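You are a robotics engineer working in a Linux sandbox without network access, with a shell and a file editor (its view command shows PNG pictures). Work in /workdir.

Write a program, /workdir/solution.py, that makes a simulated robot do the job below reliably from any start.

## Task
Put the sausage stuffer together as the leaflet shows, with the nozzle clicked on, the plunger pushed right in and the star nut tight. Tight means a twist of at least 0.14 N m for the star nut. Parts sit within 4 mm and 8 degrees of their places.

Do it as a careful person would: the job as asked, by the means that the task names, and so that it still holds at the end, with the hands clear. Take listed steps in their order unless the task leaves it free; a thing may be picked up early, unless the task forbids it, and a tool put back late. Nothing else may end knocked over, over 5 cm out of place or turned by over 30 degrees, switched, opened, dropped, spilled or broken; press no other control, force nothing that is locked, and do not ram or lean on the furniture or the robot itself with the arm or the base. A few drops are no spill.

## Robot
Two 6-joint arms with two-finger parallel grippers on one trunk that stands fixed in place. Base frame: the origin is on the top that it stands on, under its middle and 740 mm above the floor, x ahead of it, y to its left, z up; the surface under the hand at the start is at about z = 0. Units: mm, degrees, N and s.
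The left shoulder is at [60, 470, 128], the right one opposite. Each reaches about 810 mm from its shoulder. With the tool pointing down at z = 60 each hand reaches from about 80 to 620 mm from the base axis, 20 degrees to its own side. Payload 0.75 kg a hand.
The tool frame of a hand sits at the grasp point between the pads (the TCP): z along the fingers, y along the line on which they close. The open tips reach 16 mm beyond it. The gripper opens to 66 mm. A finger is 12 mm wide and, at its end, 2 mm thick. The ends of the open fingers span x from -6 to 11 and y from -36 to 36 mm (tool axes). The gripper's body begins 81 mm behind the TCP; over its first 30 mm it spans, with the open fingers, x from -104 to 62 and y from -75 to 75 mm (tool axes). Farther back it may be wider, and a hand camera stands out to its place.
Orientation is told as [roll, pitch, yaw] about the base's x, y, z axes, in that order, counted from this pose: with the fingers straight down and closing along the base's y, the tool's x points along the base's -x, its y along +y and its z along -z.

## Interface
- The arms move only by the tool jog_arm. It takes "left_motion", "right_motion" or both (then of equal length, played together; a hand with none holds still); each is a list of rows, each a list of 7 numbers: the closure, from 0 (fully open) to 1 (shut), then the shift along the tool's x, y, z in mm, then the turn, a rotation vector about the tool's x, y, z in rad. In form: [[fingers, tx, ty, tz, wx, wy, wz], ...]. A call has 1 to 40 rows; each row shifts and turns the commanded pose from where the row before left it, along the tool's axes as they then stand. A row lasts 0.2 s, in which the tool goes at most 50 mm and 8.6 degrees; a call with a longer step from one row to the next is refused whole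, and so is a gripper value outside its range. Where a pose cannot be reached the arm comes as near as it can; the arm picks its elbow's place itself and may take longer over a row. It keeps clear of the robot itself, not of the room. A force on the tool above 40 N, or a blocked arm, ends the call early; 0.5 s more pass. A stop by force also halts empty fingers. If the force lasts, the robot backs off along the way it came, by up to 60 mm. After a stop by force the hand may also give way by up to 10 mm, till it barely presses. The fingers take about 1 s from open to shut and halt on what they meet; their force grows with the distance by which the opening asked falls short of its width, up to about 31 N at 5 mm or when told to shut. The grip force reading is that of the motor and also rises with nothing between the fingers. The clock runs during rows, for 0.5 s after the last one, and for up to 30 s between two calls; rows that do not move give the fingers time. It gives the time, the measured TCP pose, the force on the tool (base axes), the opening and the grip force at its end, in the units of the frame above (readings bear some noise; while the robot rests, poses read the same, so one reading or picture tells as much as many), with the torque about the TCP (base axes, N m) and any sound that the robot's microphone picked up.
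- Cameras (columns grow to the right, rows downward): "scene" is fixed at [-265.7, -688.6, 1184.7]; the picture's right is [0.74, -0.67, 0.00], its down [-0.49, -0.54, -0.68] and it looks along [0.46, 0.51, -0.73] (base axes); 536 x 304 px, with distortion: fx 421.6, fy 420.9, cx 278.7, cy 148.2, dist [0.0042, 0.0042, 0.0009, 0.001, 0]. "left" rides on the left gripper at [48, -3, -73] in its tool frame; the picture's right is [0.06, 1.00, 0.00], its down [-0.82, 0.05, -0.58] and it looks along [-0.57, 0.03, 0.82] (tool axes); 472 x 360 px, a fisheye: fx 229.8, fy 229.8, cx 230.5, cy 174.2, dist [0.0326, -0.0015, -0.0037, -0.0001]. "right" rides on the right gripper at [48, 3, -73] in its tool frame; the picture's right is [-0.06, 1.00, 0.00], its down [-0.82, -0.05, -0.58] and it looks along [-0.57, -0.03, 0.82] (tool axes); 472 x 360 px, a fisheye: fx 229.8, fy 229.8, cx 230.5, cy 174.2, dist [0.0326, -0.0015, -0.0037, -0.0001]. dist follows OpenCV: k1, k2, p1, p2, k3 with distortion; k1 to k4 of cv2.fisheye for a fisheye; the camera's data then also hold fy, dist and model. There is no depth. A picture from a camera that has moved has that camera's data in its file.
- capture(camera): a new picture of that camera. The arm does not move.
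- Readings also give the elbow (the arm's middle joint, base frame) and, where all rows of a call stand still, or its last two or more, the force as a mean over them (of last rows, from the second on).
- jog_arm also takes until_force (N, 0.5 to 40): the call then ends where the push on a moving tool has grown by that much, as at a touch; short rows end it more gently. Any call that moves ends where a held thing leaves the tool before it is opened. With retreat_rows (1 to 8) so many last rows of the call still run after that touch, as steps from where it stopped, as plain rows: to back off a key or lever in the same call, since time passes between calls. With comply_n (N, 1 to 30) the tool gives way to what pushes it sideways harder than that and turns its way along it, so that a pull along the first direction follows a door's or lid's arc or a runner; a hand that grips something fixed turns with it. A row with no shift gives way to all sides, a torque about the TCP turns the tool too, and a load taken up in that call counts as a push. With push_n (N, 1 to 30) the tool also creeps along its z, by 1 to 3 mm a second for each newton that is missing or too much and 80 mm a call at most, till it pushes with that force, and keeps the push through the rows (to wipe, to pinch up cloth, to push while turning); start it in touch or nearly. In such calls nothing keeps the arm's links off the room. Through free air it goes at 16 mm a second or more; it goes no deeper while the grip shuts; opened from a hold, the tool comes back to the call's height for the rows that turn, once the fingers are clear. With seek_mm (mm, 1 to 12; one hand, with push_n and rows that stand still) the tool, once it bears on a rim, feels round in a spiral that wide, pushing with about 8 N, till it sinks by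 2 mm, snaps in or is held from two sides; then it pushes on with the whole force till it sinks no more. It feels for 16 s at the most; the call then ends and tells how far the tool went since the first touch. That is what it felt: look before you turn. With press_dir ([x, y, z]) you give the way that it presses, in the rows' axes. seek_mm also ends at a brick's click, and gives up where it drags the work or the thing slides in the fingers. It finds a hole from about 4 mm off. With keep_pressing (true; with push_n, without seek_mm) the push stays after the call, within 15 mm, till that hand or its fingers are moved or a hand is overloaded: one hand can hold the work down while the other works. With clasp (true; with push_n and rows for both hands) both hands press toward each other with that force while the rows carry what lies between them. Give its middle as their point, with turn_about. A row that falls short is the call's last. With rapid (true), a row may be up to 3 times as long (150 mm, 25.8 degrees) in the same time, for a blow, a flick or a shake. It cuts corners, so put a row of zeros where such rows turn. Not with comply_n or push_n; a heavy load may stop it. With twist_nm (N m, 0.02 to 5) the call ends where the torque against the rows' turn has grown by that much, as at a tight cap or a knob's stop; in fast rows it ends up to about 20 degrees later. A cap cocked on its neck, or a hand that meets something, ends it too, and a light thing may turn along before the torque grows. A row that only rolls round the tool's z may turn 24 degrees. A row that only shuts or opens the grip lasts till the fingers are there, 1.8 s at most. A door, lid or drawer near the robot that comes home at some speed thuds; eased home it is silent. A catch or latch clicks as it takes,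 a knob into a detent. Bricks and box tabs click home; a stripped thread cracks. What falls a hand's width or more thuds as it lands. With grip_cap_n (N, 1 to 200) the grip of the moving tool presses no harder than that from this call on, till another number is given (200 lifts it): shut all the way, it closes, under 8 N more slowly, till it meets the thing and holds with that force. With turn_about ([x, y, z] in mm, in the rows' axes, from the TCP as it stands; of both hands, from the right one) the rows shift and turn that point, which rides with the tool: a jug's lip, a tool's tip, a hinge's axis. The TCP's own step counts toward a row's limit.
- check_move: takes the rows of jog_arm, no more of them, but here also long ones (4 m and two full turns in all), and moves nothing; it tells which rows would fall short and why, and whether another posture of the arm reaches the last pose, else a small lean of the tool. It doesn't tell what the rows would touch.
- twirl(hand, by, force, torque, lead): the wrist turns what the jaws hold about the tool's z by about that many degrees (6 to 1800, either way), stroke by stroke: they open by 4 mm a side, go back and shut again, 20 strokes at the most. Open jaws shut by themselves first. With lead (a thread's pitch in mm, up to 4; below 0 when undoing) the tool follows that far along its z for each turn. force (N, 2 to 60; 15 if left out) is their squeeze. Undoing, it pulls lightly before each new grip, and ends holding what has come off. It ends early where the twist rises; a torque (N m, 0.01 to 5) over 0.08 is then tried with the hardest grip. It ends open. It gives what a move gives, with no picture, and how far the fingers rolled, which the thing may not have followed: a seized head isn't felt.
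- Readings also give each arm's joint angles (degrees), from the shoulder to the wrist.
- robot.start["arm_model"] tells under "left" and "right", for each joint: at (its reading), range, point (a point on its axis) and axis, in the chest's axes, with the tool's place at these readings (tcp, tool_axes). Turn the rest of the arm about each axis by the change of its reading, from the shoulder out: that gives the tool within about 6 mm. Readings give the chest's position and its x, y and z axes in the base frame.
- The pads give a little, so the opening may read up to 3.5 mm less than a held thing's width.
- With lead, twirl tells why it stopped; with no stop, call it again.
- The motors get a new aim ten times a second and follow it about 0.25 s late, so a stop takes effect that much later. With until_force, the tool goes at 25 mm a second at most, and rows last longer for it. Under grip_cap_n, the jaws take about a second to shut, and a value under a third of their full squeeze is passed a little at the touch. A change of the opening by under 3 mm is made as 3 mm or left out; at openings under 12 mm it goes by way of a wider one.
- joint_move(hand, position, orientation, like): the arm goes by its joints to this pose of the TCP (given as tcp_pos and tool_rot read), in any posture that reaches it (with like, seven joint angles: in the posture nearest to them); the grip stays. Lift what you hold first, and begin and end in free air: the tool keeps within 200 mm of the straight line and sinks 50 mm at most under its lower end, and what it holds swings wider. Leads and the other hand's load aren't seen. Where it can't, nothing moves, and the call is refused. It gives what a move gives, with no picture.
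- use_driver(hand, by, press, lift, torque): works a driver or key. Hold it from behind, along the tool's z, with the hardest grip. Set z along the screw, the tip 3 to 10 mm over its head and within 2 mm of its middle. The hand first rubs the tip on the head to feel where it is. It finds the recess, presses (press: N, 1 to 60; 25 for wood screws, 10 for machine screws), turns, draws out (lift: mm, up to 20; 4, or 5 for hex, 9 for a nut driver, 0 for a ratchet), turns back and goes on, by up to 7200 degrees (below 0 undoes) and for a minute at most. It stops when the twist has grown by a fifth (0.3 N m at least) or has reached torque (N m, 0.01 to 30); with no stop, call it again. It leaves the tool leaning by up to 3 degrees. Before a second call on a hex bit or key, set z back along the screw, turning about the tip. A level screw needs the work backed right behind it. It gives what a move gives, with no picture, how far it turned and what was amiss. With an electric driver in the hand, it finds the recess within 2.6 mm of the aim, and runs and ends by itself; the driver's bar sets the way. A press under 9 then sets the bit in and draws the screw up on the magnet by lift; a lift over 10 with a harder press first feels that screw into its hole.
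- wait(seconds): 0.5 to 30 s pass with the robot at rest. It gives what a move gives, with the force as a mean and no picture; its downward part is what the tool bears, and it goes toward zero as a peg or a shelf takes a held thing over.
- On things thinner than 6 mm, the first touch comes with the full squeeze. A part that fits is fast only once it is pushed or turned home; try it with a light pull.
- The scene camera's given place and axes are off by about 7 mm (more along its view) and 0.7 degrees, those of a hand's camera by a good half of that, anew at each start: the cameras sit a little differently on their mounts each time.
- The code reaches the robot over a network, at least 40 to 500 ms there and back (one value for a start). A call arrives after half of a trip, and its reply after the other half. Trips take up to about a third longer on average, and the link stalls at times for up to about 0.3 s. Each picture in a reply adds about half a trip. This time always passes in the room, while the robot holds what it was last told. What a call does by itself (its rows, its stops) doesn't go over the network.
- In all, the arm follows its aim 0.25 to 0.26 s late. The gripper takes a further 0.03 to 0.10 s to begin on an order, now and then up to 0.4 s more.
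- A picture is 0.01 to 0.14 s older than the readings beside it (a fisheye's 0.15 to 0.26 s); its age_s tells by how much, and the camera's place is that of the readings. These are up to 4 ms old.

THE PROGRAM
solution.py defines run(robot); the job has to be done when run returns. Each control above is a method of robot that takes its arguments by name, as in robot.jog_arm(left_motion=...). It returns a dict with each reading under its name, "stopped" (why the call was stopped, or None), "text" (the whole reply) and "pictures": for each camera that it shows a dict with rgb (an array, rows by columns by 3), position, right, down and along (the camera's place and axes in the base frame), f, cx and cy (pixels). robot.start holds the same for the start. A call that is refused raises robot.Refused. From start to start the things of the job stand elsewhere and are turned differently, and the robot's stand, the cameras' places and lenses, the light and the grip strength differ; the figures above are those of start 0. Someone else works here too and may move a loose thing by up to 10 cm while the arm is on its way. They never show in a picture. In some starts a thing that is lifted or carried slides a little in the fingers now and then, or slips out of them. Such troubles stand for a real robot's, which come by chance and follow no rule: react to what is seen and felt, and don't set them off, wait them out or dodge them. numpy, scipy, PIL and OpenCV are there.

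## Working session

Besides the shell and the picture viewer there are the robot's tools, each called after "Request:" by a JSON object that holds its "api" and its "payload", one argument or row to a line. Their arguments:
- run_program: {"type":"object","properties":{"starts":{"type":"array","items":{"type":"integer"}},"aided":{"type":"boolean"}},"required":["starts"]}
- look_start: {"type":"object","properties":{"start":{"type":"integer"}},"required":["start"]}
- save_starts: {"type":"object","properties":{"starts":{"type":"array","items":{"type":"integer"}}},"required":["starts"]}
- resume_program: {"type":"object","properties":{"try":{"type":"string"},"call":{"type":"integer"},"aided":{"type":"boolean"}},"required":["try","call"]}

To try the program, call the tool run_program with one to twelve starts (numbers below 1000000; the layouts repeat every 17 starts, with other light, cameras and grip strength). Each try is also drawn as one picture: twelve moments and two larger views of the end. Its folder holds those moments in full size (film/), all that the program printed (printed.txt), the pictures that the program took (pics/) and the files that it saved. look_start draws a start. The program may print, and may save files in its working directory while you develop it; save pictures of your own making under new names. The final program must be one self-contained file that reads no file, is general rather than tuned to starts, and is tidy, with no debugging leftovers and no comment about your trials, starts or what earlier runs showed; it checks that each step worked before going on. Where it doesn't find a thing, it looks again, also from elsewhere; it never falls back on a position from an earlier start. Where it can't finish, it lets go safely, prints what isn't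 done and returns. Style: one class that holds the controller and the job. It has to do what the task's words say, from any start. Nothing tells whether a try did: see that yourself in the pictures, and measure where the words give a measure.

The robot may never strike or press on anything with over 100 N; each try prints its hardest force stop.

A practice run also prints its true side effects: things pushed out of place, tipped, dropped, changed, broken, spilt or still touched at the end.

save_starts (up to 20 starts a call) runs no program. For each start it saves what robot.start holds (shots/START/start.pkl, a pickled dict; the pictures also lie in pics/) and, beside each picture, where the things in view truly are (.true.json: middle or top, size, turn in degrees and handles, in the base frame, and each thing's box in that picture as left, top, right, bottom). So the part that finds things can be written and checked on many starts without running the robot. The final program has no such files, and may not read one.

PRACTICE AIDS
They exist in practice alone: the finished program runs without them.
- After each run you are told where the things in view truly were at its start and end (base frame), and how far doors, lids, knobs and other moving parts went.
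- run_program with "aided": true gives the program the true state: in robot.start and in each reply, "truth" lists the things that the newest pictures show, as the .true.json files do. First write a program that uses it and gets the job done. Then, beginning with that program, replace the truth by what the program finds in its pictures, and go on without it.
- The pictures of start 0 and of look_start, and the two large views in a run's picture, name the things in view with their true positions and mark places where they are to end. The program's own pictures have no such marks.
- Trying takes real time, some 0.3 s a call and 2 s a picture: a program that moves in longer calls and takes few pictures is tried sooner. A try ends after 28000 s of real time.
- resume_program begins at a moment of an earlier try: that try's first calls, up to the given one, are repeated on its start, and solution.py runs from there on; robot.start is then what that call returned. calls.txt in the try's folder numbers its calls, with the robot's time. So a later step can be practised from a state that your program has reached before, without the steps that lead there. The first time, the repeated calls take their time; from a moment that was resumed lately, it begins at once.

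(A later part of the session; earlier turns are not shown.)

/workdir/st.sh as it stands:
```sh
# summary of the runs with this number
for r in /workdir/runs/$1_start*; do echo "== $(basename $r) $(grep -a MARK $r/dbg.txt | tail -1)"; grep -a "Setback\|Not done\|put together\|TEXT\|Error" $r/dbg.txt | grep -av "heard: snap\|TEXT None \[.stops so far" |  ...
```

```bash
cd /workdir; python3 tmp/tidy.py >/dev/null; sh st.sh 080 100 | sed 's/Setback //' | grep -v "while lever: dropped"
```

```text
== 080_start10 MARK d2 call 685 t=1662
 [279] TEXT stopped in row 7 (right hand): the held thing left the tool; the commanded pose is now t
while lever: stopped in row 7 (right hand): the held thing left the tool; the commanded pose
RESULT 0 True t=669
INJECT drop left [398.1 -19.3 145.6]
TRUTH dropped [([372.0, 30.0, 59.0], 155.0, 26)] t=679
RESULT 1 True t=792
INJECT drop left [397.3 -10.8 140.8]
TRUTH dropped [([351.0, 24.0, 60.0], 169.0, 90)] t=799
while lever: the lever has moved
while lever: the lever has moved
while lever: the lever lies out of reach
while lever: the right hand bears on something
RESULT 2 False t=1662
TRUTH end [([351.0, 24.0, 60.0], 169.0, 90)] t=1662
== 080_start13 MARK d3 call 436 t=831
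INJECT drop right [348.1 -66.6 142.7]
TRUTH dropped [([261.0, -2.0, 45.0], 160.0, 162)] t=397
RESULT 0 True t=507
INJECT drop right [350.5 -65.8 142.1]
TRUTH dropped [([288.0, 13.0, 48.0], 142.0, 161)] t=513
RESULT 1 True t=627
INJECT drop right [349.5 -68.1 143.3]
TRUTH dropped [([353.0, -69.0, 78.0], 142.0, 180)] t=636
RESULT 2 True t=732
INJECT drop right [351.3 -67. 143. ]
TRUTH dropped [([352.0, -68.0, 80.0], 142.0, 175)] t=737
RESULT 3 True t=831
TRUTH end [([352.0, -67.0, 130.0], 142.0, 175)] t=831
== 080_start15 MARK d3 call 484 t=1044
while fit_barrel: the barrel's collar rests on the cradle
INJECT drop right [ 296. -122.6 150.8]
TRUTH dropped [([265.0, -63.0, 56.0], 151.0, 25)] t=528
RESULT 0 True t=651
INJECT drop right [ 296.8 -122.5 143.7]
TRUTH dropped [([268.0, -69.0, 57.0], 156.0, 25)] t=658
RESULT 1 True t=773
INJECT drop right [ 298.3 -121.2 139.2]
TRUTH dropped [([233.0, -57.0, 49.0], 158.0, 160)] t=780
RESULT 2 True t=904
INJECT drop right [ 299. -122.8 142.3]
TRUTH dropped [([235.0, -35.0, 47.0], 142.0, 161)] t=912
RESULT 3 True t=1043
TRUTH end [([234.0, -36.0, 100.0], 143.0, 161)] t=1043
== 080_start2 MARK d3 call 709 t=1006
while fit_barrel: the barrel jams in the cradles
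while fit_plunger: the plunger's head catches on the barrel
while fit_plunger: the plunger has swung in the fingers
INJECT drop right [198.9 60.9 39.7]
TRUTH dropped [([197.0, 58.0, 6.0], -30.0, 1)] t=661
RESULT 0 True t=734
INJECT drop left [196.9 56.5 129.2]
 [565] TEXT None ['heard: thud']
TRUTH dropped [([190.0, 59.0, 6.0], -32.0, 1)] t=741
RESULT 1 True t=810
INJECT drop left [204.4 58.7 132.5]
TRUTH dropped [([200.0, 64.0, 6.0], -28.0, 1)] t=817
RESULT 2 True t=887
INJECT drop left [330.7 63.1 138. ]
 [649] TEXT None ['heard: thud']
TRUTH dropped [([333.0, 59.0, 6.0], 90.0, 1)] t=897
RESULT 3 True t=1005
TRUTH end [([347.0, 70.0, 57.0], 92.0, 3)] t=1005
== 080_start3 MARK d1 call 694 t=1434
INJECT drop right [ 420.1 -298.6 170.2]
 [269] TEXT None ['heard: thud']
TRUTH dropped [([420.0, -309.0, 12.0], 117.0, 90)] t=407
RESULT 0 True t=1022
INJECT drop left [312.6 -43.8 130.8]
TRUTH dropped [([338.0, -41.0, 12.0], 88.0, 90)] t=1030
while lever: the lever has fallen out of reach
while lever: the lever has fallen out of reach
while lever: the lever has fallen out of reach
while lever: the lever has fallen out of reach
RESULT 1 False t=1434
TRUTH end [([338.0, -41.0, 12.0], 88.0, 90)] t=1434
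== 080_start5 MARK d3 call 733 t=1550
INJECT drop left [198.6 32. 24.6]
TRUTH dropped [([194.0, 28.0, 6.0], 75.0, 1)] t=478
RESULT 0 True t=530
INJECT drop left [354.4 34.1 145.5]
TRUTH dropped [([319.0, 78.0, 58.0], 159.0, 25)] t=537
RESULT 1 True t=759
INJECT drop left [354.3 32.2 146.7]
TRUTH dropped [([290.0, 148.0, 49.0], 126.0, 90)] t=766
while lever: the lever lies out of reach
while lever: the lever lies out of reach
RESULT 2 True t=1359
INJECT drop left [353.3 33.6 139.1]
TRUTH dropped [([309.0, 85.0, 55.0], 154.0, 23)] t=1369
RESULT 3 True t=1550
TRUTH end [([308.0, 86.0, 109.0], 155.0, 22)] t=1550
== 080_start6 MARK d3 call 613 t=1100
while fit_barrel: the barrel jams in the cradles
INJECT drop right [ 479.2 -347.3 132.5]
 [332] TEXT None ['heard: thud']
TRUTH dropped [([484.0, -359.0, 19.0], -117.0, 174)] t=469
 [384] TEXT stopped in row 4 (right hand): the held thing left the tool; the commanded pose is now t
while lever: stopped in row 4 (right hand): the held thing left the tool; the commanded pose
RESULT 0 True t=637
INJECT drop left [253.5 9.5 162.5]
 [425] TEXT None ['heard: thud']
TRUTH dropped [([254.0, -6.0, 6.0], 42.0, 1)] t=646
RESULT 1 True t=765
INJECT drop left [325.5 -16.6 134.5]
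 [483] TEXT None ['heard: thud']
TRUTH dropped [([330.0, -28.0, 6.0], 93.0, 1)] t=773
RESULT 2 True t=891
INJECT drop left [398.7 -16.7 147.4]
TRUTH dropped [([402.0, -18.0, 78.0], 142.0, 0)] t=900
RESULT 3 True t=1099
TRUTH end [([403.0, -19.0, 128.0], 142.0, 1)] t=1099
== 080_start8 MARK d3 call 823 t=1755
while fit_barrel: the barrel jams in the cradles
INJECT drop left [216.5 44.5 4.2]
TRUTH dropped [([208.0, 46.0, 6.0], 88.0, 1)] t=543
RESULT 0 True t=550
INJECT drop left [407.2 81.7 141.4]
TRUTH dropped [([368.0, 138.0, 57.0], 149.0, 26)] t=558
RESULT 1 True t=639
INJECT drop left [411.4 80.7 147.8]
TRUTH dropped [([359.0, 126.0, 55.0], 165.0, 23)] t=648
RESULT 2 True t=728
INJECT drop left [398.3 105.2 126.9]
TRUTH dropped [([383.0, 138.0, 66.0], 127.0, 90)] t=733
while lever: the lever was not found
while lever: the right hand bears on something
while lever: the lever lies out of reach
 [809] TEXT stopped (right hand): the arm was blocked (hand on something outside); the commanded pos
while lever: the fingers land on something by the lever
RESULT 3 False t=1754
TRUTH end [([365.0, 152.0, 59.0], 132.0, 90)] t=1754
```

```bash
cd /workdir; sed -n '/INJECT drop right/,/RESULT 0/p' runs/080_start3/dbg.txt | grep -E "located|aloft#|roll|options|shut|attitudes|spot#|plan|relay|laid" | cut -c1-200 | head -60
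```

```text
  located#55 s0.56 w69 l0.58 [431.3 -73.6 172.5] ypr -89.9 0.1 7.2 lever
  located#57 s0.61 w79 l0.80 [ 380.9 -529.5  166.1] ypr 169.9 7.0 49.4 lever
  located#58 s0.62 w69 l0.90 [ 409.3 -304.7   12.2] ypr -64.4 1.2 -17.8 lever
  located#59 s0.61 w90 l0.85 [ 418.4 -304.2    3.8] ypr 115.8 -1.9 -1.7 lever
   attitudes [(27, 4, 0.52, 229), (31, 10, 0.56, 234), (-17, 5, 0.43, 194), (64, 11, 0.54, 229), (-86, 4, 0.54, 232), (90, 10, 0.79, 340), (-89, 10, 0.78, 336), (89, 11, 0.71, 278), (-89, 11, 0.64, 26
485s [299] options [('right', 0, [-25, -20, -15, -10, -5, 0, 5, 10, 15, 20, 25, 30, 35]), ('right', 180, [-25, -20, -15, -10, -5, 0, 5, 10, 15, 20, 25, 30, 35]), ('right', 0, [-25, -20, -15, -10, -5, 
485s [299] roll right 0 [-25, -20, -15, -10, -5, 0, 5, 10, 15, 20, 25, 30, 35]
485s [299] rolling 35 [-25, -20, -15, -10, -5, 0, 5, 10, 15, 20, 25, 30, 35] [ 397.2 -291.4   22.8]
  spot#62 s0.73 w156 l0.79 [ 414.2 -309.7   11.9] ypr 116.6 0.6 89.2 lever
  spot#63 s0.83 w195 l0.80 [ 413.7 -310.    11.5] ypr 116.9 -0.1 89.3 lever
  spot#64 s0.81 w216 l0.76 [ 413.4 -309.6   12. ] ypr 117.3 -0.7 89.2 lever
516s [318] shut 5.4 32.5 [ 0.7  0.4  0.   0.4  0.3 -0. ]
  located#68 s0.65 w46 l1.00 [ 391.6 -275.8   34. ] ypr -61.9 0.2 -41.9 lever
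  located#69 s0.68 w97 l0.79 [ 414.2 -305.2   18.9] ypr 117.8 -1.8 11.8 lever
   attitudes [(0, 13, 0.53, 209), (41, 20, 0.5, 187), (-53, 19, 0.57, 206), (57, 10, 0.45, 178), (-52, 19, 0.52, 202), (89, 15, 0.66, 258), (-89, 15, 0.68, 261), (-89, 14, 0.69, 243), (90, 15, 0.68, 2
601s [350] options [('right', 0, [-25, -20, -15, -10, -5, 0, 5, 10, 15, 20, 25]), ('right', 180, [-25, -20, -15, -10, -5, 0, 5, 10, 15, 20, 25]), ('right', 0, [-25, -20, -15, -10, -5, 0, 5, 10, 15, 20
601s [350] roll right 0 [-40, -35, -30, -25, -20, -15, -10, -5, 0, 5, 10, 15, 20, 25]
601s [350] rolling 25 [-40, -35, -30, -25, -20, -15, -10, -5, 0, 5, 10, 15, 20, 25] [ 454.3 -344.1   24.6]
  spot#72 s0.73 w153 l0.94 [ 446.4 -343.1   15.2] ypr 119.8 5.3 -84.7 lever
  spot#73 s0.86 w190 l1.00 [ 449.1 -348.6   14.5] ypr 120.0 3.2 -86.7 lever
  spot#74 s0.91 w225 l0.96 [ 450.1 -350.2   14.3] ypr 119.1 1.1 -88.8 lever
626s [367] shut 5.4 33.4 [-0.2 -0.2  0.3  0.2 -0.1 -0.1]
  located#77 s0.54 w28 l0.67 [371.   57.5  19.6] ypr -179.6 2.6 22.6 lever
  located#78 s0.57 w30 l0.60 [ 427.7 -335.6    4.7] ypr 121.0 0.3 3.0 lever
  located#79 s0.66 w102 l0.86 [ 421.3 -330.     3.2] ypr -56.7 0.4 12.3 lever
  aloft#80,81,82 s0.64 w291 l0.75 [ 428.4 -330.7   25.2] ypr 122.9 -0.3 63.0 lever
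   attitudes [(8, 8, 0.5, 203), (30, 10, 0.64, 223), (-41, 13, 0.56, 232), (62, 16, 0.57, 227), (-54, 15, 0.61, 251), (89, 11, 0.8, 322), (-89, 11, 0.81, 327), (-89, 12, 0.72, 269), (90, 12, 0.67, 261
748s [411] options [('right', 0, [-35, -30, -25, -20, -15, -10, -5, 0, 5, 10, 15, 20, 25]), ('right', 180, [-25, -20, -15, -10, -5, 0, 5, 10, 15, 20, 25]), ('right', 0, [-20, -15, -10, -5, 0, 5, 10, 1
748s [411] roll right 0 [-35, -30, -25, -20, -15, -10, -5, 0, 5, 10, 15, 20, 25, 30]
748s [411] rolling 30 [-35, -30, -25, -20, -15, -10, -5, 0, 5, 10, 15, 20, 25, 30] [ 451.8 -349.5   22.1]
  spot#85 s0.83 w163 l0.90 [ 427.5 -327.1   13.3] ypr 123.0 0.8 -89.2 lever
  spot#86 s0.92 w199 l1.00 [ 427.4 -327.1   13.2] ypr 123.1 0.6 -89.4 lever
  spot#87 s0.92 w224 l0.97 [ 427.6 -327.1   13.1] ypr 123.1 0.5 -89.5 lever
777s [432] shut 5.4 32.3 [ 0.9 -1.6 -0.7 -0.3 -1.1  0.2]
  located#88 s0.94 w161 l0.84 [ 433.7 -325.5    4.9] ypr 117.3 1.5 2.8 lever
  aloft#89,90,91 s0.83 w365 l0.84 [ 434.7 -325.1    5.2] ypr 117.3 1.1 0.0 lever
   attitudes [(0, 5, 0.8, 311), (0, 5, 0.8, 311), (0, 5, 0.8, 312), (32, 6, 0.52, 194), (-51, -3, 0.62, 227), (120, -3, 0.56, 196), (-53, -2, 0.55, 167)]
887s [473] relay 3.63 9 [200. -60.   5.  -0.  -0.  45.] [  -7.9    0.    12.4 -179.8    0.     7.9]
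887s [473] plan 0.79 [  -7.9    0.    12.4 -179.8    0.     7.9] [  -7.9    0.    12.4 -179.8    0.     7.9]
  spot#96 s0.97 w148 l0.93 [ 434.2 -325.6    5.7] ypr 117.3 1.5 2.1 lever
900s [478] replan 2.51 [  -7.9    0.    12.4 -179.8    0.     7.9] [  -7.9    0.    12.4 -179.8    0.     7.9]
  spot#97 s0.97 w161 l0.93 [ 434.2 -325.7    5.6] ypr 117.3 1.4 2.0 lever
  spot#98 s0.97 w170 l0.93 [ 434.  -325.     6.3] ypr 117.3 1.5 -0.6 lever
918s [497] shut 23.4 33.1 [-0.5  0.2  0.1  0.7 -0.3  0. ]
947s [512] laid [-0.5  0.1  1.8  0.  -0.3  0.1]
  located#101 s0.95 w176 l0.83 [198.9 -60.7   4.9] ypr 45.0 1.1 1.4 lever
   attitudes [(-2, 4, 0.79, 326), (0, 4, 0.79, 326), (-2, 4, 0.79, 326), (0, 3, 0.79, 325), (-2, 4, 0.79, 325), (71, 4, 0.46, 148), (-119, 0, 0.4, 161)]
979s [526] plan 2.16 [  15.7   -0.    13.6 -177.3    0.    31.3] [  15.7   -0.    13.6 -177.3    0.    31.3]
  spot#104 s0.97 w123 l0.93 [199.1 -62.3   6.4] ypr 45.0 1.3 -2.0 lever
996s [532] replan 2.35 [   7.    -0.    13.8 -175.7    0.    39. ] [   7.    -0.    13.8 -175.7    0.    39. ]
  spot#105 s0.97 w126 l0.93 [199.1 -62.4   6.8] ypr 45.0 1.4 -1.5 lever
  spot#106 s0.97 w136 l0.94 [199.  -62.3   6.5] ypr 45.0 1.2 -1.3 lever
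1019s [557] shut 23.4 32.5 [ 0.2  1.3 -0.8 -0.4  0.3  0.1]
```

```bash
cd /workdir; for r in 10 8; do echo == $r; awk '/TRUTH dropped.* 90\)/{p=1} p' runs/080_start$r/dbg.txt | grep -E "located|aloft#|roll|options|shut|spot#|\] plan|Setback" | cut -c1-150 | head -24; done
```

```text
== 10
Setback TRUTH dropped [([351.0, 24.0, 60.0], 169.0, 90)] t=799
Setback while lever: dropped
  located#81 s0.52 w99 l0.78 [366.1 -23.7 127.4] ypr -168.0 1.2 19.2 lever
  located#82 s0.53 w63 l0.63 [386.2   9.2 132.4] ypr 169.3 1.0 5.9 lever
843s [444] plan 2.14 [  34.4    0.    13.4 -178.5    0.    23.5] [  34.4    0.    13.4 -178.5    0.    23.5]
  spot#83 s0.42 w65 l0.21 [383.6   8.4 130.9] ypr 170.1 1.0 6.1 lever
Setback while lever: the lever has moved
  located#85 s0.53 w99 l0.80 [354.3 -22.9 132.2] ypr 5.7 -1.8 -31.9 lever
  located#86 s0.53 w65 l0.61 [377.4   6.2 128. ] ypr 171.2 0.8 5.0 lever
904s [466] plan 2.12 [  34.4    0.    13.4 -178.5    0.    23.5] [  34.4    0.    13.4 -178.5    0.    23.5]
  spot#87 s0.40 w66 l0.20 [378.2   7.3 128.7] ypr 171.2 0.3 7.2 lever
Setback while lever: the lever has moved
  located#90 s0.64 w91 l0.91 [341.5 -31.8 127.6] ypr -167.5 -0.4 47.3 lever
  located#91 s0.55 w63 l0.62 [371.3   6.2 128.2] ypr 173.0 1.6 6.1 lever
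  located#92 s0.69 w64 l0.85 [361.7  44.9  10. ] ypr 179.8 0.8 37.9 lever
  located#98 s0.72 w59 l0.81 [359.6  58.8  18.4] ypr -172.9 -3.8 -10.1 lever
  located#104 s0.84 w61 l0.80 [356.5  70.2   9.4] ypr -169.5 -1.4 -28.2 lever
  located#105 s0.72 w73 l0.86 [364.7  63.3  -5.8] ypr -175.0 1.4 -22.5 lever
  aloft#106,107,108 s0.69 w301 l0.89 [349.4  25.   60.7] ypr 169.1 -22.3 67.7 lever
Setback while lever: the lever lies out of reach
  located#115 s0.61 w53 l0.76 [359.4  48.4  15.1] ypr -176.4 0.0 6.9 lever
  located#116 s0.63 w63 l0.98 [406.8 -14.1  53.6] ypr 155.7 -7.0 21.9 lever
  located#117 s0.53 w53 l0.67 [464.9  -8.8  64.7] ypr 167.9 -0.1 4.0 lever
  located#118 s0.54 w20 l0.60 [414.8 191.2   7.3] ypr 112.6 0.4 -5.3 lever
== 8
Setback TRUTH dropped [([383.0, 138.0, 66.0], 127.0, 90)] t=733
Setback while lever: dropped
  located#88 s0.66 w27 l0.84 [412.2 147.1   6.4] ypr 136.4 -0.5 32.3 lever
  located#89 s0.55 w20 l0.61 [395.7 130.7   3.4] ypr 125.1 -0.6 -0.2 lever
  located#96 s0.55 w52 l0.63 [ 277.  -581.1    1.9] ypr 0.4 -0.2 -2.0 lever
  located#97 s0.63 w108 l0.60 [ 194.  -590.8   22.4] ypr -1.3 2.1 -17.6 lever
  located#99 s0.79 w44 l0.82 [376.1 112.5   9.2] ypr 115.2 -0.0 -35.7 lever
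  located#100 s0.62 w26 l0.89 [623.9  24.4  21.4] ypr 144.5 -5.4 -25.5 lever
  located#104 s0.76 w34 l0.79 [ 287.1 -539.    16.7] ypr 172.2 4.2 43.2 lever
  located#109 s0.59 w53 l0.85 [390.6 158.   17.7] ypr 141.7 -0.1 41.3 lever
  located#110 s0.84 w38 l0.98 [383.3  66.1  16.2] ypr 116.6 -0.8 31.1 lever
  located#111 s0.76 w37 l0.80 [401.3 176.3  13.4] ypr 150.3 -1.6 -28.2 lever
  located#112 s0.83 w36 l0.99 [380.5  55.8   4.6] ypr 115.6 0.7 24.3 lever
Setback while lever: the lever was not found
  located#119 s0.70 w36 l0.60 [348.7 117.  -10.6] ypr 117.1 4.1 -31.6 lever
  located#124 s0.73 w106 l0.57 [ 306.  -537.5   23.1] ypr 2.8 2.3 -37.9 lever
  located#125 s0.77 w154 l0.59 [ 243.4 -568.5   11.9] ypr -0.9 1.3 -20.2 lever
  located#127 s0.64 w54 l0.74 [361.7 134.3  13.5] ypr 121.1 0.8 -11.0 lever
  located#128 s0.65 w36 l0.92 [416.7 155.7  16.3] ypr 148.3 -0.1 -14.6 lever
  located#129 s0.54 w14 l0.98 [633.6  92.1  20.2] ypr 160.9 -0.2 35.2 lever
  aloft#133,134,135 s0.65 w328 l0.85 [370.1 153.   59.1] ypr -47.9 23.4 66.3 lever
1251s [648] plan 15.08 [   4.4    0.    13.4 -178.5    0.    23.5] [  4.4   3.5  12.9 163.7  -2.8 -21.6]
  spot#138 s0.62 w96 l0.82 [372.3 155.2  54.7] ypr -45.8 21.4 68.3 lever
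Setback while lever: the right hand bears on something
```

```bash
cd /workdir; python3 tmp/tidy.py; python3 tmp/lint.py; wc -l solution.py; awk '{ if (length($0)>m) m=length($0) } END {print m}' solution.py; grep -n "TOPPLERS" -A8 solution.py | head -80
```

```text
unused name __init__
lines 1900 longest 144
result unused glide
result unused aim_at
result unused roll_back
result unused fetch
attrs unread set()
1900 solution.py
144
301:TOPPLERS = {
302-    "plunger": Record(points=[(-93, 0, 0)], width=46, gape=57, facings=(0, 180), shows=0.42),
303-    "lever": Record(points=[(x, 0, 0) for x in (40, 18, -4, -28)], width=6, gape=32, facings=(0, 180), shows=0.6),
304-    "nut": Record(points=[(0, 0, 2.5)], width=33, gape=52, facings=(90, -90), shows=0.42),
305-}
306-FALLEN = 32.0    # the tilt from which they count as fallen
307-REST_HEIGHT = 32.0    # the parts' rests have no model; none is higher than this
308-
309-
--
1199:        fallen = name in TOPPLERS and tilt_of(found.pose) > FALLEN    # it is seen from the side, in the hand's shadow
1200-        if outdone or sunken or found.weight < 12 or found.support + 0.4 * found.likeness < (0.65 if fallen else 0.82):
1201-            raise Setback(f"the {name} has moved")
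1202-        self.places[name] = found.pose
1203-
1204-    def hover(self, name, hand, tool):
1205-        """Brings the open hand over the pose in which it is to take a part, and measures the part from there."""
1206-        self.fingers(hand, OPENING)
1207-        self.travel(hand, raised(hand, tool, self.places[name][2, 3] + 85))
--
1354:        poses, gape = {}, TOPPLERS[name].gape
1355-        knuckles = [(x, side * (gape / 2 + y), z) for x in (-8, 14) for y, z in ((14, -12), (21, -25)) for side in (1, -1)]
1356-        for tilt in range(-45, 46, 5):
1357-            pose = level @ turn(X, tilt) @ holding(0, facing, 0, 3)
1358-            wrist = apply(pose, WRIST.skin[::5])
1359-            bulges = np.r_[wrist, apply(pose, knuckles)]
1360-            if (max(self.strain(hand, shift(z=z) @ pose) for z in (0, 60)) < 6 and wrist[:, 2].min() > 8
1361-                    and ((bulges[:, 2] > REST_HEIGHT) | (plan_at(self.wood, bulges) < 0.5)).all()
1362-                    and self.clearance(hand, pose, gape, name, -8) > 6):
--
1368:        part, place = TOPPLERS[name], self.places[name]
1369-        fall = tilt_of(place)
1370-        axis = turn(Z, heading(np.cross(Z, place[:3, 2]) if fall < 160 else place[:3, 0]))
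1371-        options = [(self.tilts(name, hand, shift(*point) @ axis, facing), hand, facing, point[2])
1372-                   for point in apply(place, part.points) for hand in SIDE for facing in part.facings]
1373-        starts, hand, facing, height = max(options, key=lambda option: len(option[0]) * self.chance.uniform(0.8, 1))
1374-        ends, cramped = starts, not starts or max(starts) - min(starts) < min(fall - 15, 60)
1375-        if cramped and name == "plunger":    # it cannot be carried by its head, but its rod is square
1376-            self.places[name] = min((place @ turn(X, roll) for roll in (0, 90, -90)), key=tilt_of)
--
1421:            if not (name == "lever" or self.wary and name in TOPPLERS) or name != "plunger" and (aloft or last[2, 3] > BORE_Z):
1422-                return
1423-            found = self.attitude(name)
1424:            if found.support < TOPPLERS[name].shows:
1425-                del self.places[name]
1426-                continue
1427-            self.places[name] = found.pose
1428-            if tilt_of(found.pose) < FALLEN:
1429-                return
1430-            self.roll_back(name)
1431-        raise Setback(f"the {name} does not lie the right way up")
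1432-
```

```bash
cd /workdir; cp solution.py tmp/solution_081.py; rm -rf tmp/src_old13; cp -r src tmp/src_old13
```

```text
(no output)
```

Request:
{"api": "run_program", "payload": {
  "starts": [133,134,135,136,137,138,139,140]
}}

```text
start 133: the program ran to its end; ended at 1603 s after 1029 calls; force stops 0; side effects: none; picture: runs/081_start133/film.png
truly, at the start (base frame, mm): stuffer barrel middle [262.0, 217.0, 42.0], turned 8.0 degrees; plunger middle [290.0, -119.0, 33.0], turned -95.0 degrees; stuffer lever middle [554.0, -242.0, 8.0], turned -91.0 degrees; sausage nozzle middle [446.0, 347.0, 30.0], turned -89.0 degrees; star nut middle [552.0, 217.0, 11.0], turned -127.0 degrees; plunger rest middle [291.0, -112.0, 14.0], turned -95.0 degrees; nozzle rest middle [448.0, 342.0, 13.0], turned -69.0 degrees; barrel rest middle [259.0, 218.0, 15.0], turned -82.0 degrees; lever rest middle [506.0, -268.0, 8.0], turned -179.0 degrees; leaflet middle [702.0, 117.0, 133.0], turned -92.0 degrees
truly, at the end (base frame, mm): stuffer barrel middle [419.0, 119.0, 68.0], turned -1.0 degrees; plunger middle [420.0, 58.0, 68.0], turned -90.0 degrees; stuffer lever middle [401.0, -20.0, 78.0], turned 144.0 degrees; sausage nozzle middle [419.0, 225.0, 68.0], turned -35.0 degrees; star nut middle [490.0, -85.0, 93.0], turned -44.0 degrees; nozzle rest middle [448.0, 342.0, 13.0], turned -69.0 degrees; barrel rest middle [259.0, 218.0, 15.0], turned -82.0 degrees; lever rest middle [506.0, -268.0, 8.0], turned -179.0 degrees; plunger rest middle [289.0, -112.0, 14.0], turned -95.0 degrees
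Setback while putting the plunger in: the plunger's head catches on the barrel
The stuffer is put together.

start 134: the program ran to its end; ended at 1754 s after 918 calls; force stops 0; side effects: none; picture: runs/081_start134/film.png
truly, at the start (base frame, mm): stuffer barrel middle [192.0, 80.0, 42.0], turned -22.0 degrees; plunger middle [120.0, -192.0, 33.0], turned -66.0 degrees; stuffer lever middle [467.0, -201.0, 6.0], turned 87.0 degrees; sausage nozzle middle [136.0, 237.0, 30.0], turned -80.0 degrees; star nut middle [440.0, 162.0, 11.0], turned 42.0 degrees; barrel rest middle [189.0, 83.0, 15.0], turned -112.0 degrees; nozzle rest middle [138.0, 232.0, 13.0], turned -60.0 degrees; leaflet middle [601.0, 15.0, 133.0], turned -90.0 degrees; plunger rest middle [116.0, -185.0, 14.0], turned -66.0 degrees; lever rest middle [380.0, -390.0, 8.0], turned 180.0 degrees
truly, at the end (base frame, mm): stuffer barrel middle [319.0, 19.0, 68.0], turned -1.0 degrees; plunger middle [320.0, -42.0, 68.0], turned -90.0 degrees; stuffer lever middle [301.0, -119.0, 78.0], turned 144.0 degrees; sausage nozzle middle [319.0, 125.0, 68.0], turned -1.0 degrees; star nut middle [390.0, -185.0, 93.0], turned -148.0 degrees; lever rest middle [380.0, -390.0, 8.0], turned 180.0 degrees; nozzle rest middle [138.0, 232.0, 13.0], turned -60.0 degrees; meat basin middle [580.0, 480.0, 36.0], turned -90.0 degrees; plunger rest middle [114.0, -186.0, 14.0], turned -67.0 degrees
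The stuffer is put together.

start 135: the program ran to its end; ended at 1550 s after 897 calls; force stops 0; side effects: none; picture: runs/081_start135/film.png
truly, at the start (base frame, mm): stuffer barrel middle [198.0, 203.0, 42.0], turned 23.0 degrees; plunger middle [241.0, -41.0, 33.0], turned -67.0 degrees; stuffer lever middle [462.0, -177.0, 15.0], turned 37.0 degrees; sausage nozzle middle [298.0, 368.0, 30.0], turned -146.0 degrees; star nut middle [444.0, 368.0, 11.0], turned 71.0 degrees; nozzle rest middle [295.0, 363.0, 13.0], turned -126.0 degrees; barrel rest middle [194.0, 203.0, 15.0], turned -67.0 degrees; lever rest middle [472.0, -216.0, 8.0], turned 171.0 degrees
truly, at the end (base frame, mm): stuffer barrel middle [419.0, 219.0, 68.0], turned -1.0 degrees; plunger middle [420.0, 158.0, 68.0], turned -89.0 degrees; stuffer lever middle [402.0, 81.0, 78.0], turned 143.0 degrees; sausage nozzle middle [419.0, 325.0, 68.0], turned -179.0 degrees; star nut middle [490.0, 15.0, 93.0], turned 144.0 degrees; nozzle rest middle [295.0, 363.0, 13.0], turned -126.0 degrees; barrel rest middle [195.0, 203.0, 15.0], turned -66.0 degrees; lever rest middle [472.0, -215.0, 8.0], turned 171.0 degrees
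The stuffer is put together.

start 136: the program ran to its end; ended at 2231 s after 1315 calls; force stops 0; side effects: none; picture: runs/081_start136/film.png
truly, at the start (base frame, mm): stuffer barrel middle [273.0, 259.0, 42.0], turned 10.0 degrees; plunger middle [308.0, -132.0, 33.0], turned -83.0 degrees; stuffer lever middle [570.0, -306.0, 8.0], turned -90.0 degrees; sausage nozzle middle [446.0, 379.0, 30.0], turned -141.0 degrees; star nut middle [448.0, 276.0, 11.0], turned 154.0 degrees; plunger rest middle [307.0, -124.0, 14.0], turned -83.0 degrees; barrel rest middle [269.0, 260.0, 15.0], turned -80.0 degrees; nozzle rest middle [444.0, 374.0, 13.0], turned -121.0 degrees; lever rest middle [561.0, -272.0, 8.0], turned 180.0 degrees; leaflet middle [703.0, 117.0, 133.0], turned -89.0 degrees
truly, at the end (base frame, mm): stuffer barrel middle [420.0, 119.0, 68.0], turned -1.0 degrees; plunger middle [420.0, 58.0, 68.0], turned -90.0 degrees; stuffer lever middle [400.0, -22.0, 78.0], turned 145.0 degrees; sausage nozzle middle [420.0, 225.0, 68.0], turned -158.0 degrees; star nut middle [490.0, -85.0, 93.0], turned 32.0 degrees; nozzle rest middle [444.0, 374.0, 13.0], turned -121.0 degrees; barrel rest middle [269.0, 260.0, 15.0], turned -80.0 degrees; lever rest middle [561.0, -272.0, 8.0], turned 180.0 degrees; plunger rest middle [306.0, -125.0, 14.0], turned -83.0 degrees
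Setback while seating the barrel: the barrel's collar rests on the cradle
Setback while starting the nut: the nut does not go on the stud
The stuffer is put together.

start 137: the program ran to its end; ended at 1544 s after 1021 calls; force stops 0; side effects: none; picture: runs/081_start137/film.png
truly, at the start (base frame, mm): stuffer barrel middle [238.0, 155.0, 42.0], turned 30.0 degrees; plunger middle [207.0, -64.0, 33.0], turned -109.0 degrees; stuffer lever middle [388.0, -239.0, 8.0], turned -69.0 degrees; sausage nozzle middle [289.0, 354.0, 30.0], turned -108.0 degrees; star nut middle [447.0, 273.0, 11.0], turned 78.0 degrees; plunger rest middle [210.0, -57.0, 14.0], turned -109.0 degrees; barrel rest middle [234.0, 155.0, 15.0], turned -60.0 degrees; nozzle rest middle [289.0, 348.0, 13.0], turned -88.0 degrees; lever rest middle [411.0, -235.0, 8.0], turned -169.0 degrees; leaflet middle [693.0, -14.0, 133.0], turned -89.0 degrees
truly, at the end (base frame, mm): stuffer barrel middle [419.0, 119.0, 68.0], turned -1.0 degrees; plunger middle [419.0, 58.0, 68.0], turned -90.0 degrees; stuffer lever middle [400.0, -23.0, 78.0], turned 145.0 degrees; sausage nozzle middle [419.0, 225.0, 68.0], turned -179.0 degrees; star nut middle [490.0, -85.0, 93.0], turned -88.0 degrees; nozzle rest middle [289.0, 348.0, 13.0], turned -88.0 degrees; lever rest middle [411.0, -235.0, 8.0], turned -169.0 degrees; barrel rest middle [234.0, 155.0, 15.0], turned -60.0 degrees
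The stuffer is put together.

start 138: the program ran to its end; ended at 1656 s after 919 calls; force stops 0; side effects: none; picture: runs/081_start138/film.png
truly, at the start (base frame, mm): stuffer barrel middle [192.0, 253.0, 42.0], turned 30.0 degrees; plunger middle [279.0, -96.0, 33.0], turned -53.0 degrees; stuffer lever middle [455.0, -230.0, 8.0], turned -106.0 degrees; sausage nozzle middle [327.0, 401.0, 30.0], turned -75.0 degrees; star nut middle [550.0, 393.0, 11.0], turned -100.0 degrees; plunger rest middle [274.0, -90.0, 14.0], turned -53.0 degrees; lever rest middle [496.0, -181.0, 8.0], turned -160.0 degrees; nozzle rest middle [330.0, 397.0, 13.0], turned -55.0 degrees; barrel rest middle [188.0, 253.0, 15.0], turned -60.0 degrees
truly, at the end (base frame, mm): stuffer barrel middle [419.0, 219.0, 68.0], turned -1.0 degrees; plunger middle [420.0, 158.0, 68.0], turned -90.0 degrees; stuffer lever middle [401.0, 81.0, 78.0], turned 144.0 degrees; sausage nozzle middle [419.0, 325.0, 68.0], turned -178.0 degrees; star nut middle [490.0, 15.0, 93.0], turned -98.0 degrees; nozzle rest middle [330.0, 397.0, 13.0], turned -55.0 degrees; barrel rest middle [189.0, 253.0, 15.0], turned -60.0 degrees; lever rest middle [495.0, -181.0, 8.0], turned -160.0 degrees; plunger rest middle [272.0, -93.0, 14.0], turned -54.0 degrees
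The stuffer is put together.

start 139: the program ran to its end; ended at 1596 s after 961 calls; force stops 0; side effects: none; picture: runs/081_start139/film.png
truly, at the start (base frame, mm): stuffer barrel middle [271.0, 120.0, 42.0], turned 2.0 degrees; plunger middle [296.0, -127.0, 33.0], turned -96.0 degrees; stuffer lever middle [434.0, -319.0, 6.0], turned 108.0 degrees; sausage nozzle middle [367.0, 385.0, 30.0], turned -99.0 degrees; star nut middle [489.0, 254.0, 11.0], turned -128.0 degrees; plunger rest middle [297.0, -119.0, 14.0], turned -96.0 degrees; barrel rest middle [267.0, 121.0, 15.0], turned -88.0 degrees; nozzle rest middle [368.0, 380.0, 13.0], turned -79.0 degrees; lever rest middle [546.0, -272.0, 8.0], turned 175.0 degrees; leaflet middle [681.0, 48.0, 133.0], turned -81.0 degrees
truly, at the end (base frame, mm): stuffer barrel middle [420.0, 119.0, 68.0], turned -1.0 degrees; plunger middle [420.0, 58.0, 68.0], turned -90.0 degrees; stuffer lever middle [401.0, -18.0, 78.0], turned 144.0 degrees; sausage nozzle middle [419.0, 225.0, 67.0], turned 1.0 degrees; star nut middle [490.0, -85.0, 93.0], turned 91.0 degrees; nozzle rest middle [365.0, 380.0, 13.0], turned -79.0 degrees; lever rest middle [546.0, -272.0, 8.0], turned 175.0 degrees; plunger rest middle [296.0, -119.0, 14.0], turned -97.0 degrees; barrel rest middle [267.0, 121.0, 15.0], turned -88.0 degrees
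Setback while clicking the nozzle on: stopped in row 6 (left hand): the held thing left the tool; the commanded pose is now the measured one
The stuffer is put together.

start 140: the program ran to its end; ended at 1366 s after 894 calls; force stops 0; side effects: none; picture: runs/081_start140/film.png
truly, at the start (base frame, mm): stuffer barrel middle [100.0, 159.0, 42.0], turned 22.0 degrees; plunger middle [123.0, -172.0, 33.0], turned -117.0 degrees; stuffer lever middle [393.0, -205.0, 6.0], turned -175.0 degrees; sausage nozzle middle [195.0, 370.0, 30.0], turned -108.0 degrees; star nut middle [376.0, 300.0, 11.0], turned 18.0 degrees; nozzle rest middle [195.0, 364.0, 13.0], turned -88.0 degrees; leaflet middle [608.0, 157.0, 133.0], turned -90.0 degrees; lever rest middle [380.0, -290.0, 8.0], turned 180.0 degrees; plunger rest middle [126.0, -165.0, 14.0], turned -117.0 degrees; meat basin middle [580.0, 580.0, 36.0], turned -90.0 degrees; barrel rest middle [96.0, 159.0, 15.0], turned -68.0 degrees
truly, at the end (base frame, mm): stuffer barrel middle [319.0, 119.0, 68.0], turned -179.0 degrees; plunger middle [319.0, 58.0, 68.0], turned -90.0 degrees; stuffer lever middle [300.0, -21.0, 78.0], turned 144.0 degrees; sausage nozzle middle [319.0, 225.0, 68.0], turned -176.0 degrees; star nut middle [390.0, -85.0, 93.0], turned 158.0 degrees; nozzle rest middle [194.0, 362.0, 13.0], turned -94.0 degrees; lever rest middle [380.0, -290.0, 8.0], turned 180.0 degrees; meat basin middle [580.0, 580.0, 36.0], turned -90.0 degrees; plunger rest middle [127.0, -165.0, 14.0], turned -117.0 degrees; barrel rest middle [96.0, 159.0, 15.0], turned -68.0 degrees; leaflet middle [608.0, 157.0, 133.0], turned -90.0 degrees
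The stuffer is put together.
```

View /workdir/runs/081_start136/film.png

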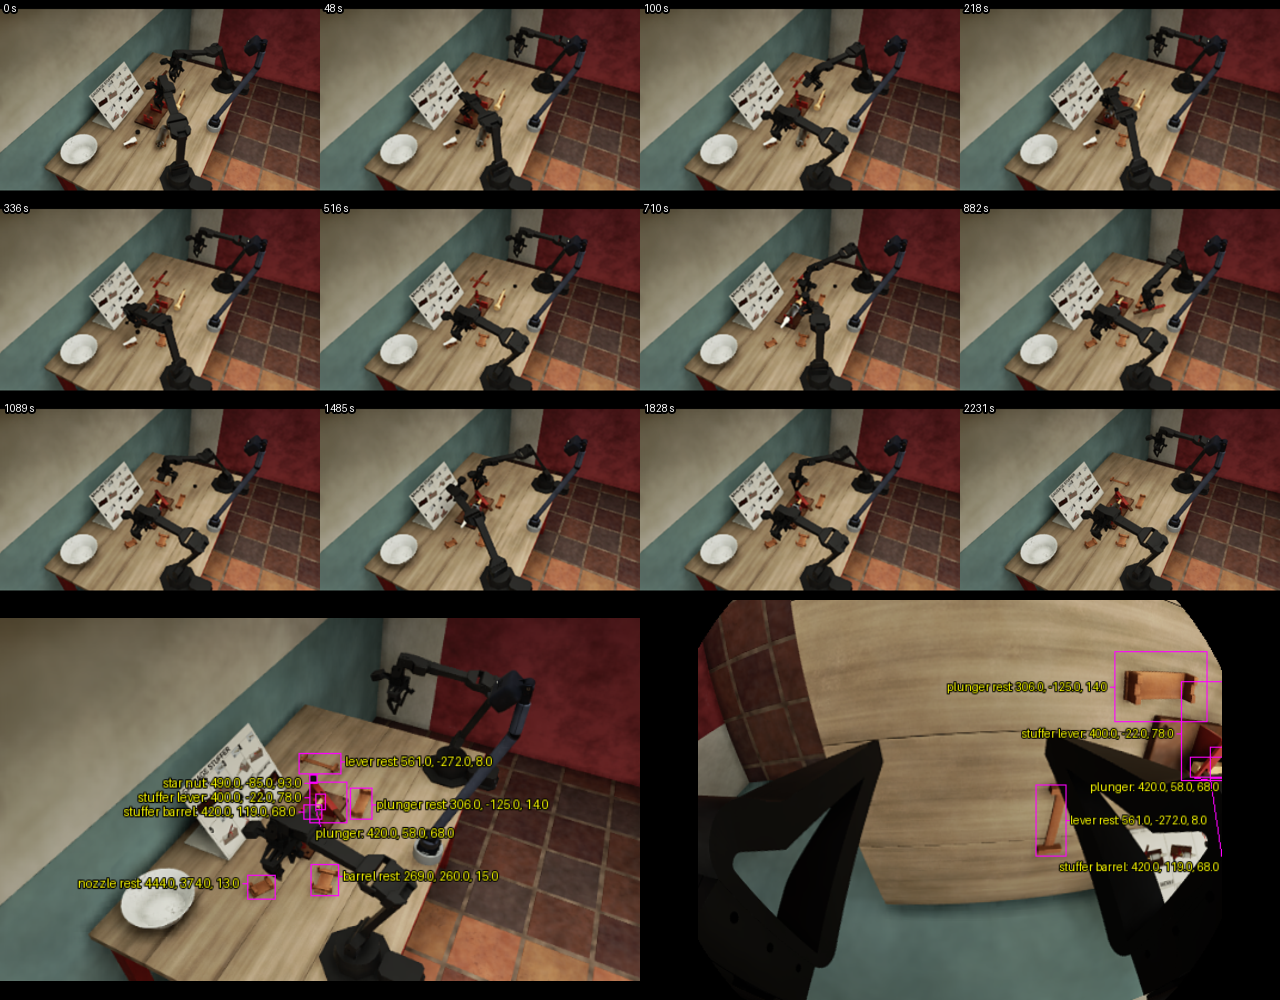

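```bash
cd /workdir; for s in 133 134 135 136 137 138 139 140; do echo "== $s"; grep -i "twirl" runs/081_start$s/calls.txt | tail -2 | cut -c1-330; done; cmp solution.py tmp/solution_081.py && echo same
```

```text
== 133
== 134
== 135
== 136
== 137
== 138
== 139
== 140
same
```

```bash
cd /workdir; ls runs/081_start136 | head; tail -22 runs/081_start136/calls.txt | cut -c1-260; grep -n "def tighten" -A48 solution.py
```

```text
calls.txt
film
film.png
pics
printed.txt
solution.py
1294 2183.0 s jog_arm
1295 2184.2 s jog_arm
1296 2185.3 s jog_arm
1297 2187.1 s jog_arm
1298 2188.6 s jog_arm
1299 2190.4 s jog_arm
1300 2193.0 s jog_arm
1301 2194.9 s jog_arm
1302 2196.3 s wait
1303 2196.6 s capture
1304 2201.9 s jog_arm
1305 2205.4 s jog_arm
1306 2206.8 s wait
1307 2207.2 s capture
1308 2211.5 s jog_arm
1309 2216.7 s jog_arm
1310 2218.0 s wait
1311 2218.4 s capture
1312 2223.2 s jog_arm
1313 2224.6 s wait
1314 2225.0 s capture
1315 2231.0 s jog_arm
1807:    def tighten_nut(self):
1808-        """Turns the nut down stroke by stroke, till its twist is well beyond what the arm's own friction shows."""
1809-        hand, seat, ends = self.nut_plan()
1810-        arm, hold = self.arms[hand], shift(z=2) @ self.holds("nut", hand, ends)[0].hold
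1811-
1812-        def tool_at(swing):
1813-            return frame(seat[:3, :3], self.places["nut"][:3, 3]) @ turn(Z, swing) @ hold
1814-
1815-        def swing_to(swing, lift=0):
1816-            self.glide(hand, shift(z=lift) @ tool_at(swing), speed=21, point=inv(hold)[:3, 3])
1817-            return self.reading[hand + "_torque"][2]
1818-
1819-        self.travel(hand, shift(z=45) @ tool_at(SWING))
1820-        self.spot("nut", hand, spread(3, (0.3, 0.3, 20)))
1821-        swing_to(SWING)
1822-        idle, twists = swing_to(-SWING), [0.0]
1823-        for stroke in range(50):
1824-            self.fingers(hand, 44)
1825-            arm.touching = False
1826-            self.glide(hand, shift(z=7) @ self.tool(hand), speed=8)    # on the way back, a finger passes over the lever
1827-            swing_to(SWING, 7)
1828-            swing_to(SWING)
1829-            if stroke % 3 == 0:
1830-                self.spot("nut", hand, spread(1.5, (0.3, 0.3, 20)))
1831-            self.settle(hand, tool_at(SWING), TIP, (1.5, 2), tries=5)
1832-            self.fingers(hand, 0)
1833-            arm.touching = True
1834-            down = self.places["nut"][2, 3] < seat[2, 3] + 2.5
1835-            twists.append(0.0)
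1836-            for swing in np.linspace(SWING, -SWING, 9 if down else 2)[1:]:
1837-                twists[-1] = max(twists[-1], swing_to(swing) - idle)
1838-                if twists[-1] > FIRM:
1839-                    break
1840-            if down and min(twists[-2:]) > TIGHT + 0.06:
1841-                break
1842-        self.fingers(hand, 44)
1843-        self.withdraw(hand)
1844-        if twists[-1] < TIGHT:
1845-            raise Setback("the nut does not come tight")
1846-        self.check("nut", self.orient(hand), spread(2, (1, 1, 20)), 4.0)
1847-
1848-    def run(self):
1849-        steps = ((self.find_base, "finding the base"), (self.survey, "finding the parts"),
1850-                 (self.fit_barrel, "seating the barrel"), (self.clear_nut, "moving the nut aside"),
1851-                 (self.fit_nozzle, "clicking the nozzle on"), (self.check_nozzle, "checking the nozzle"),
1852-                 (self.fit_plunger, "putting the plunger in"), (self.push_plunger, "pushing the plunger right in"),
1853-                 (self.fit_lever, "putting the lever on"), (self.check_lever, "checking lever and plunger"),
1854-                 (self.start_nut, "starting the nut"), (self.tighten_nut, "tightening the nut"),
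1855-                 (self.check_nozzle, "checking the nozzle again"), (self.check_lever, "checking lever and plunger again"))
```

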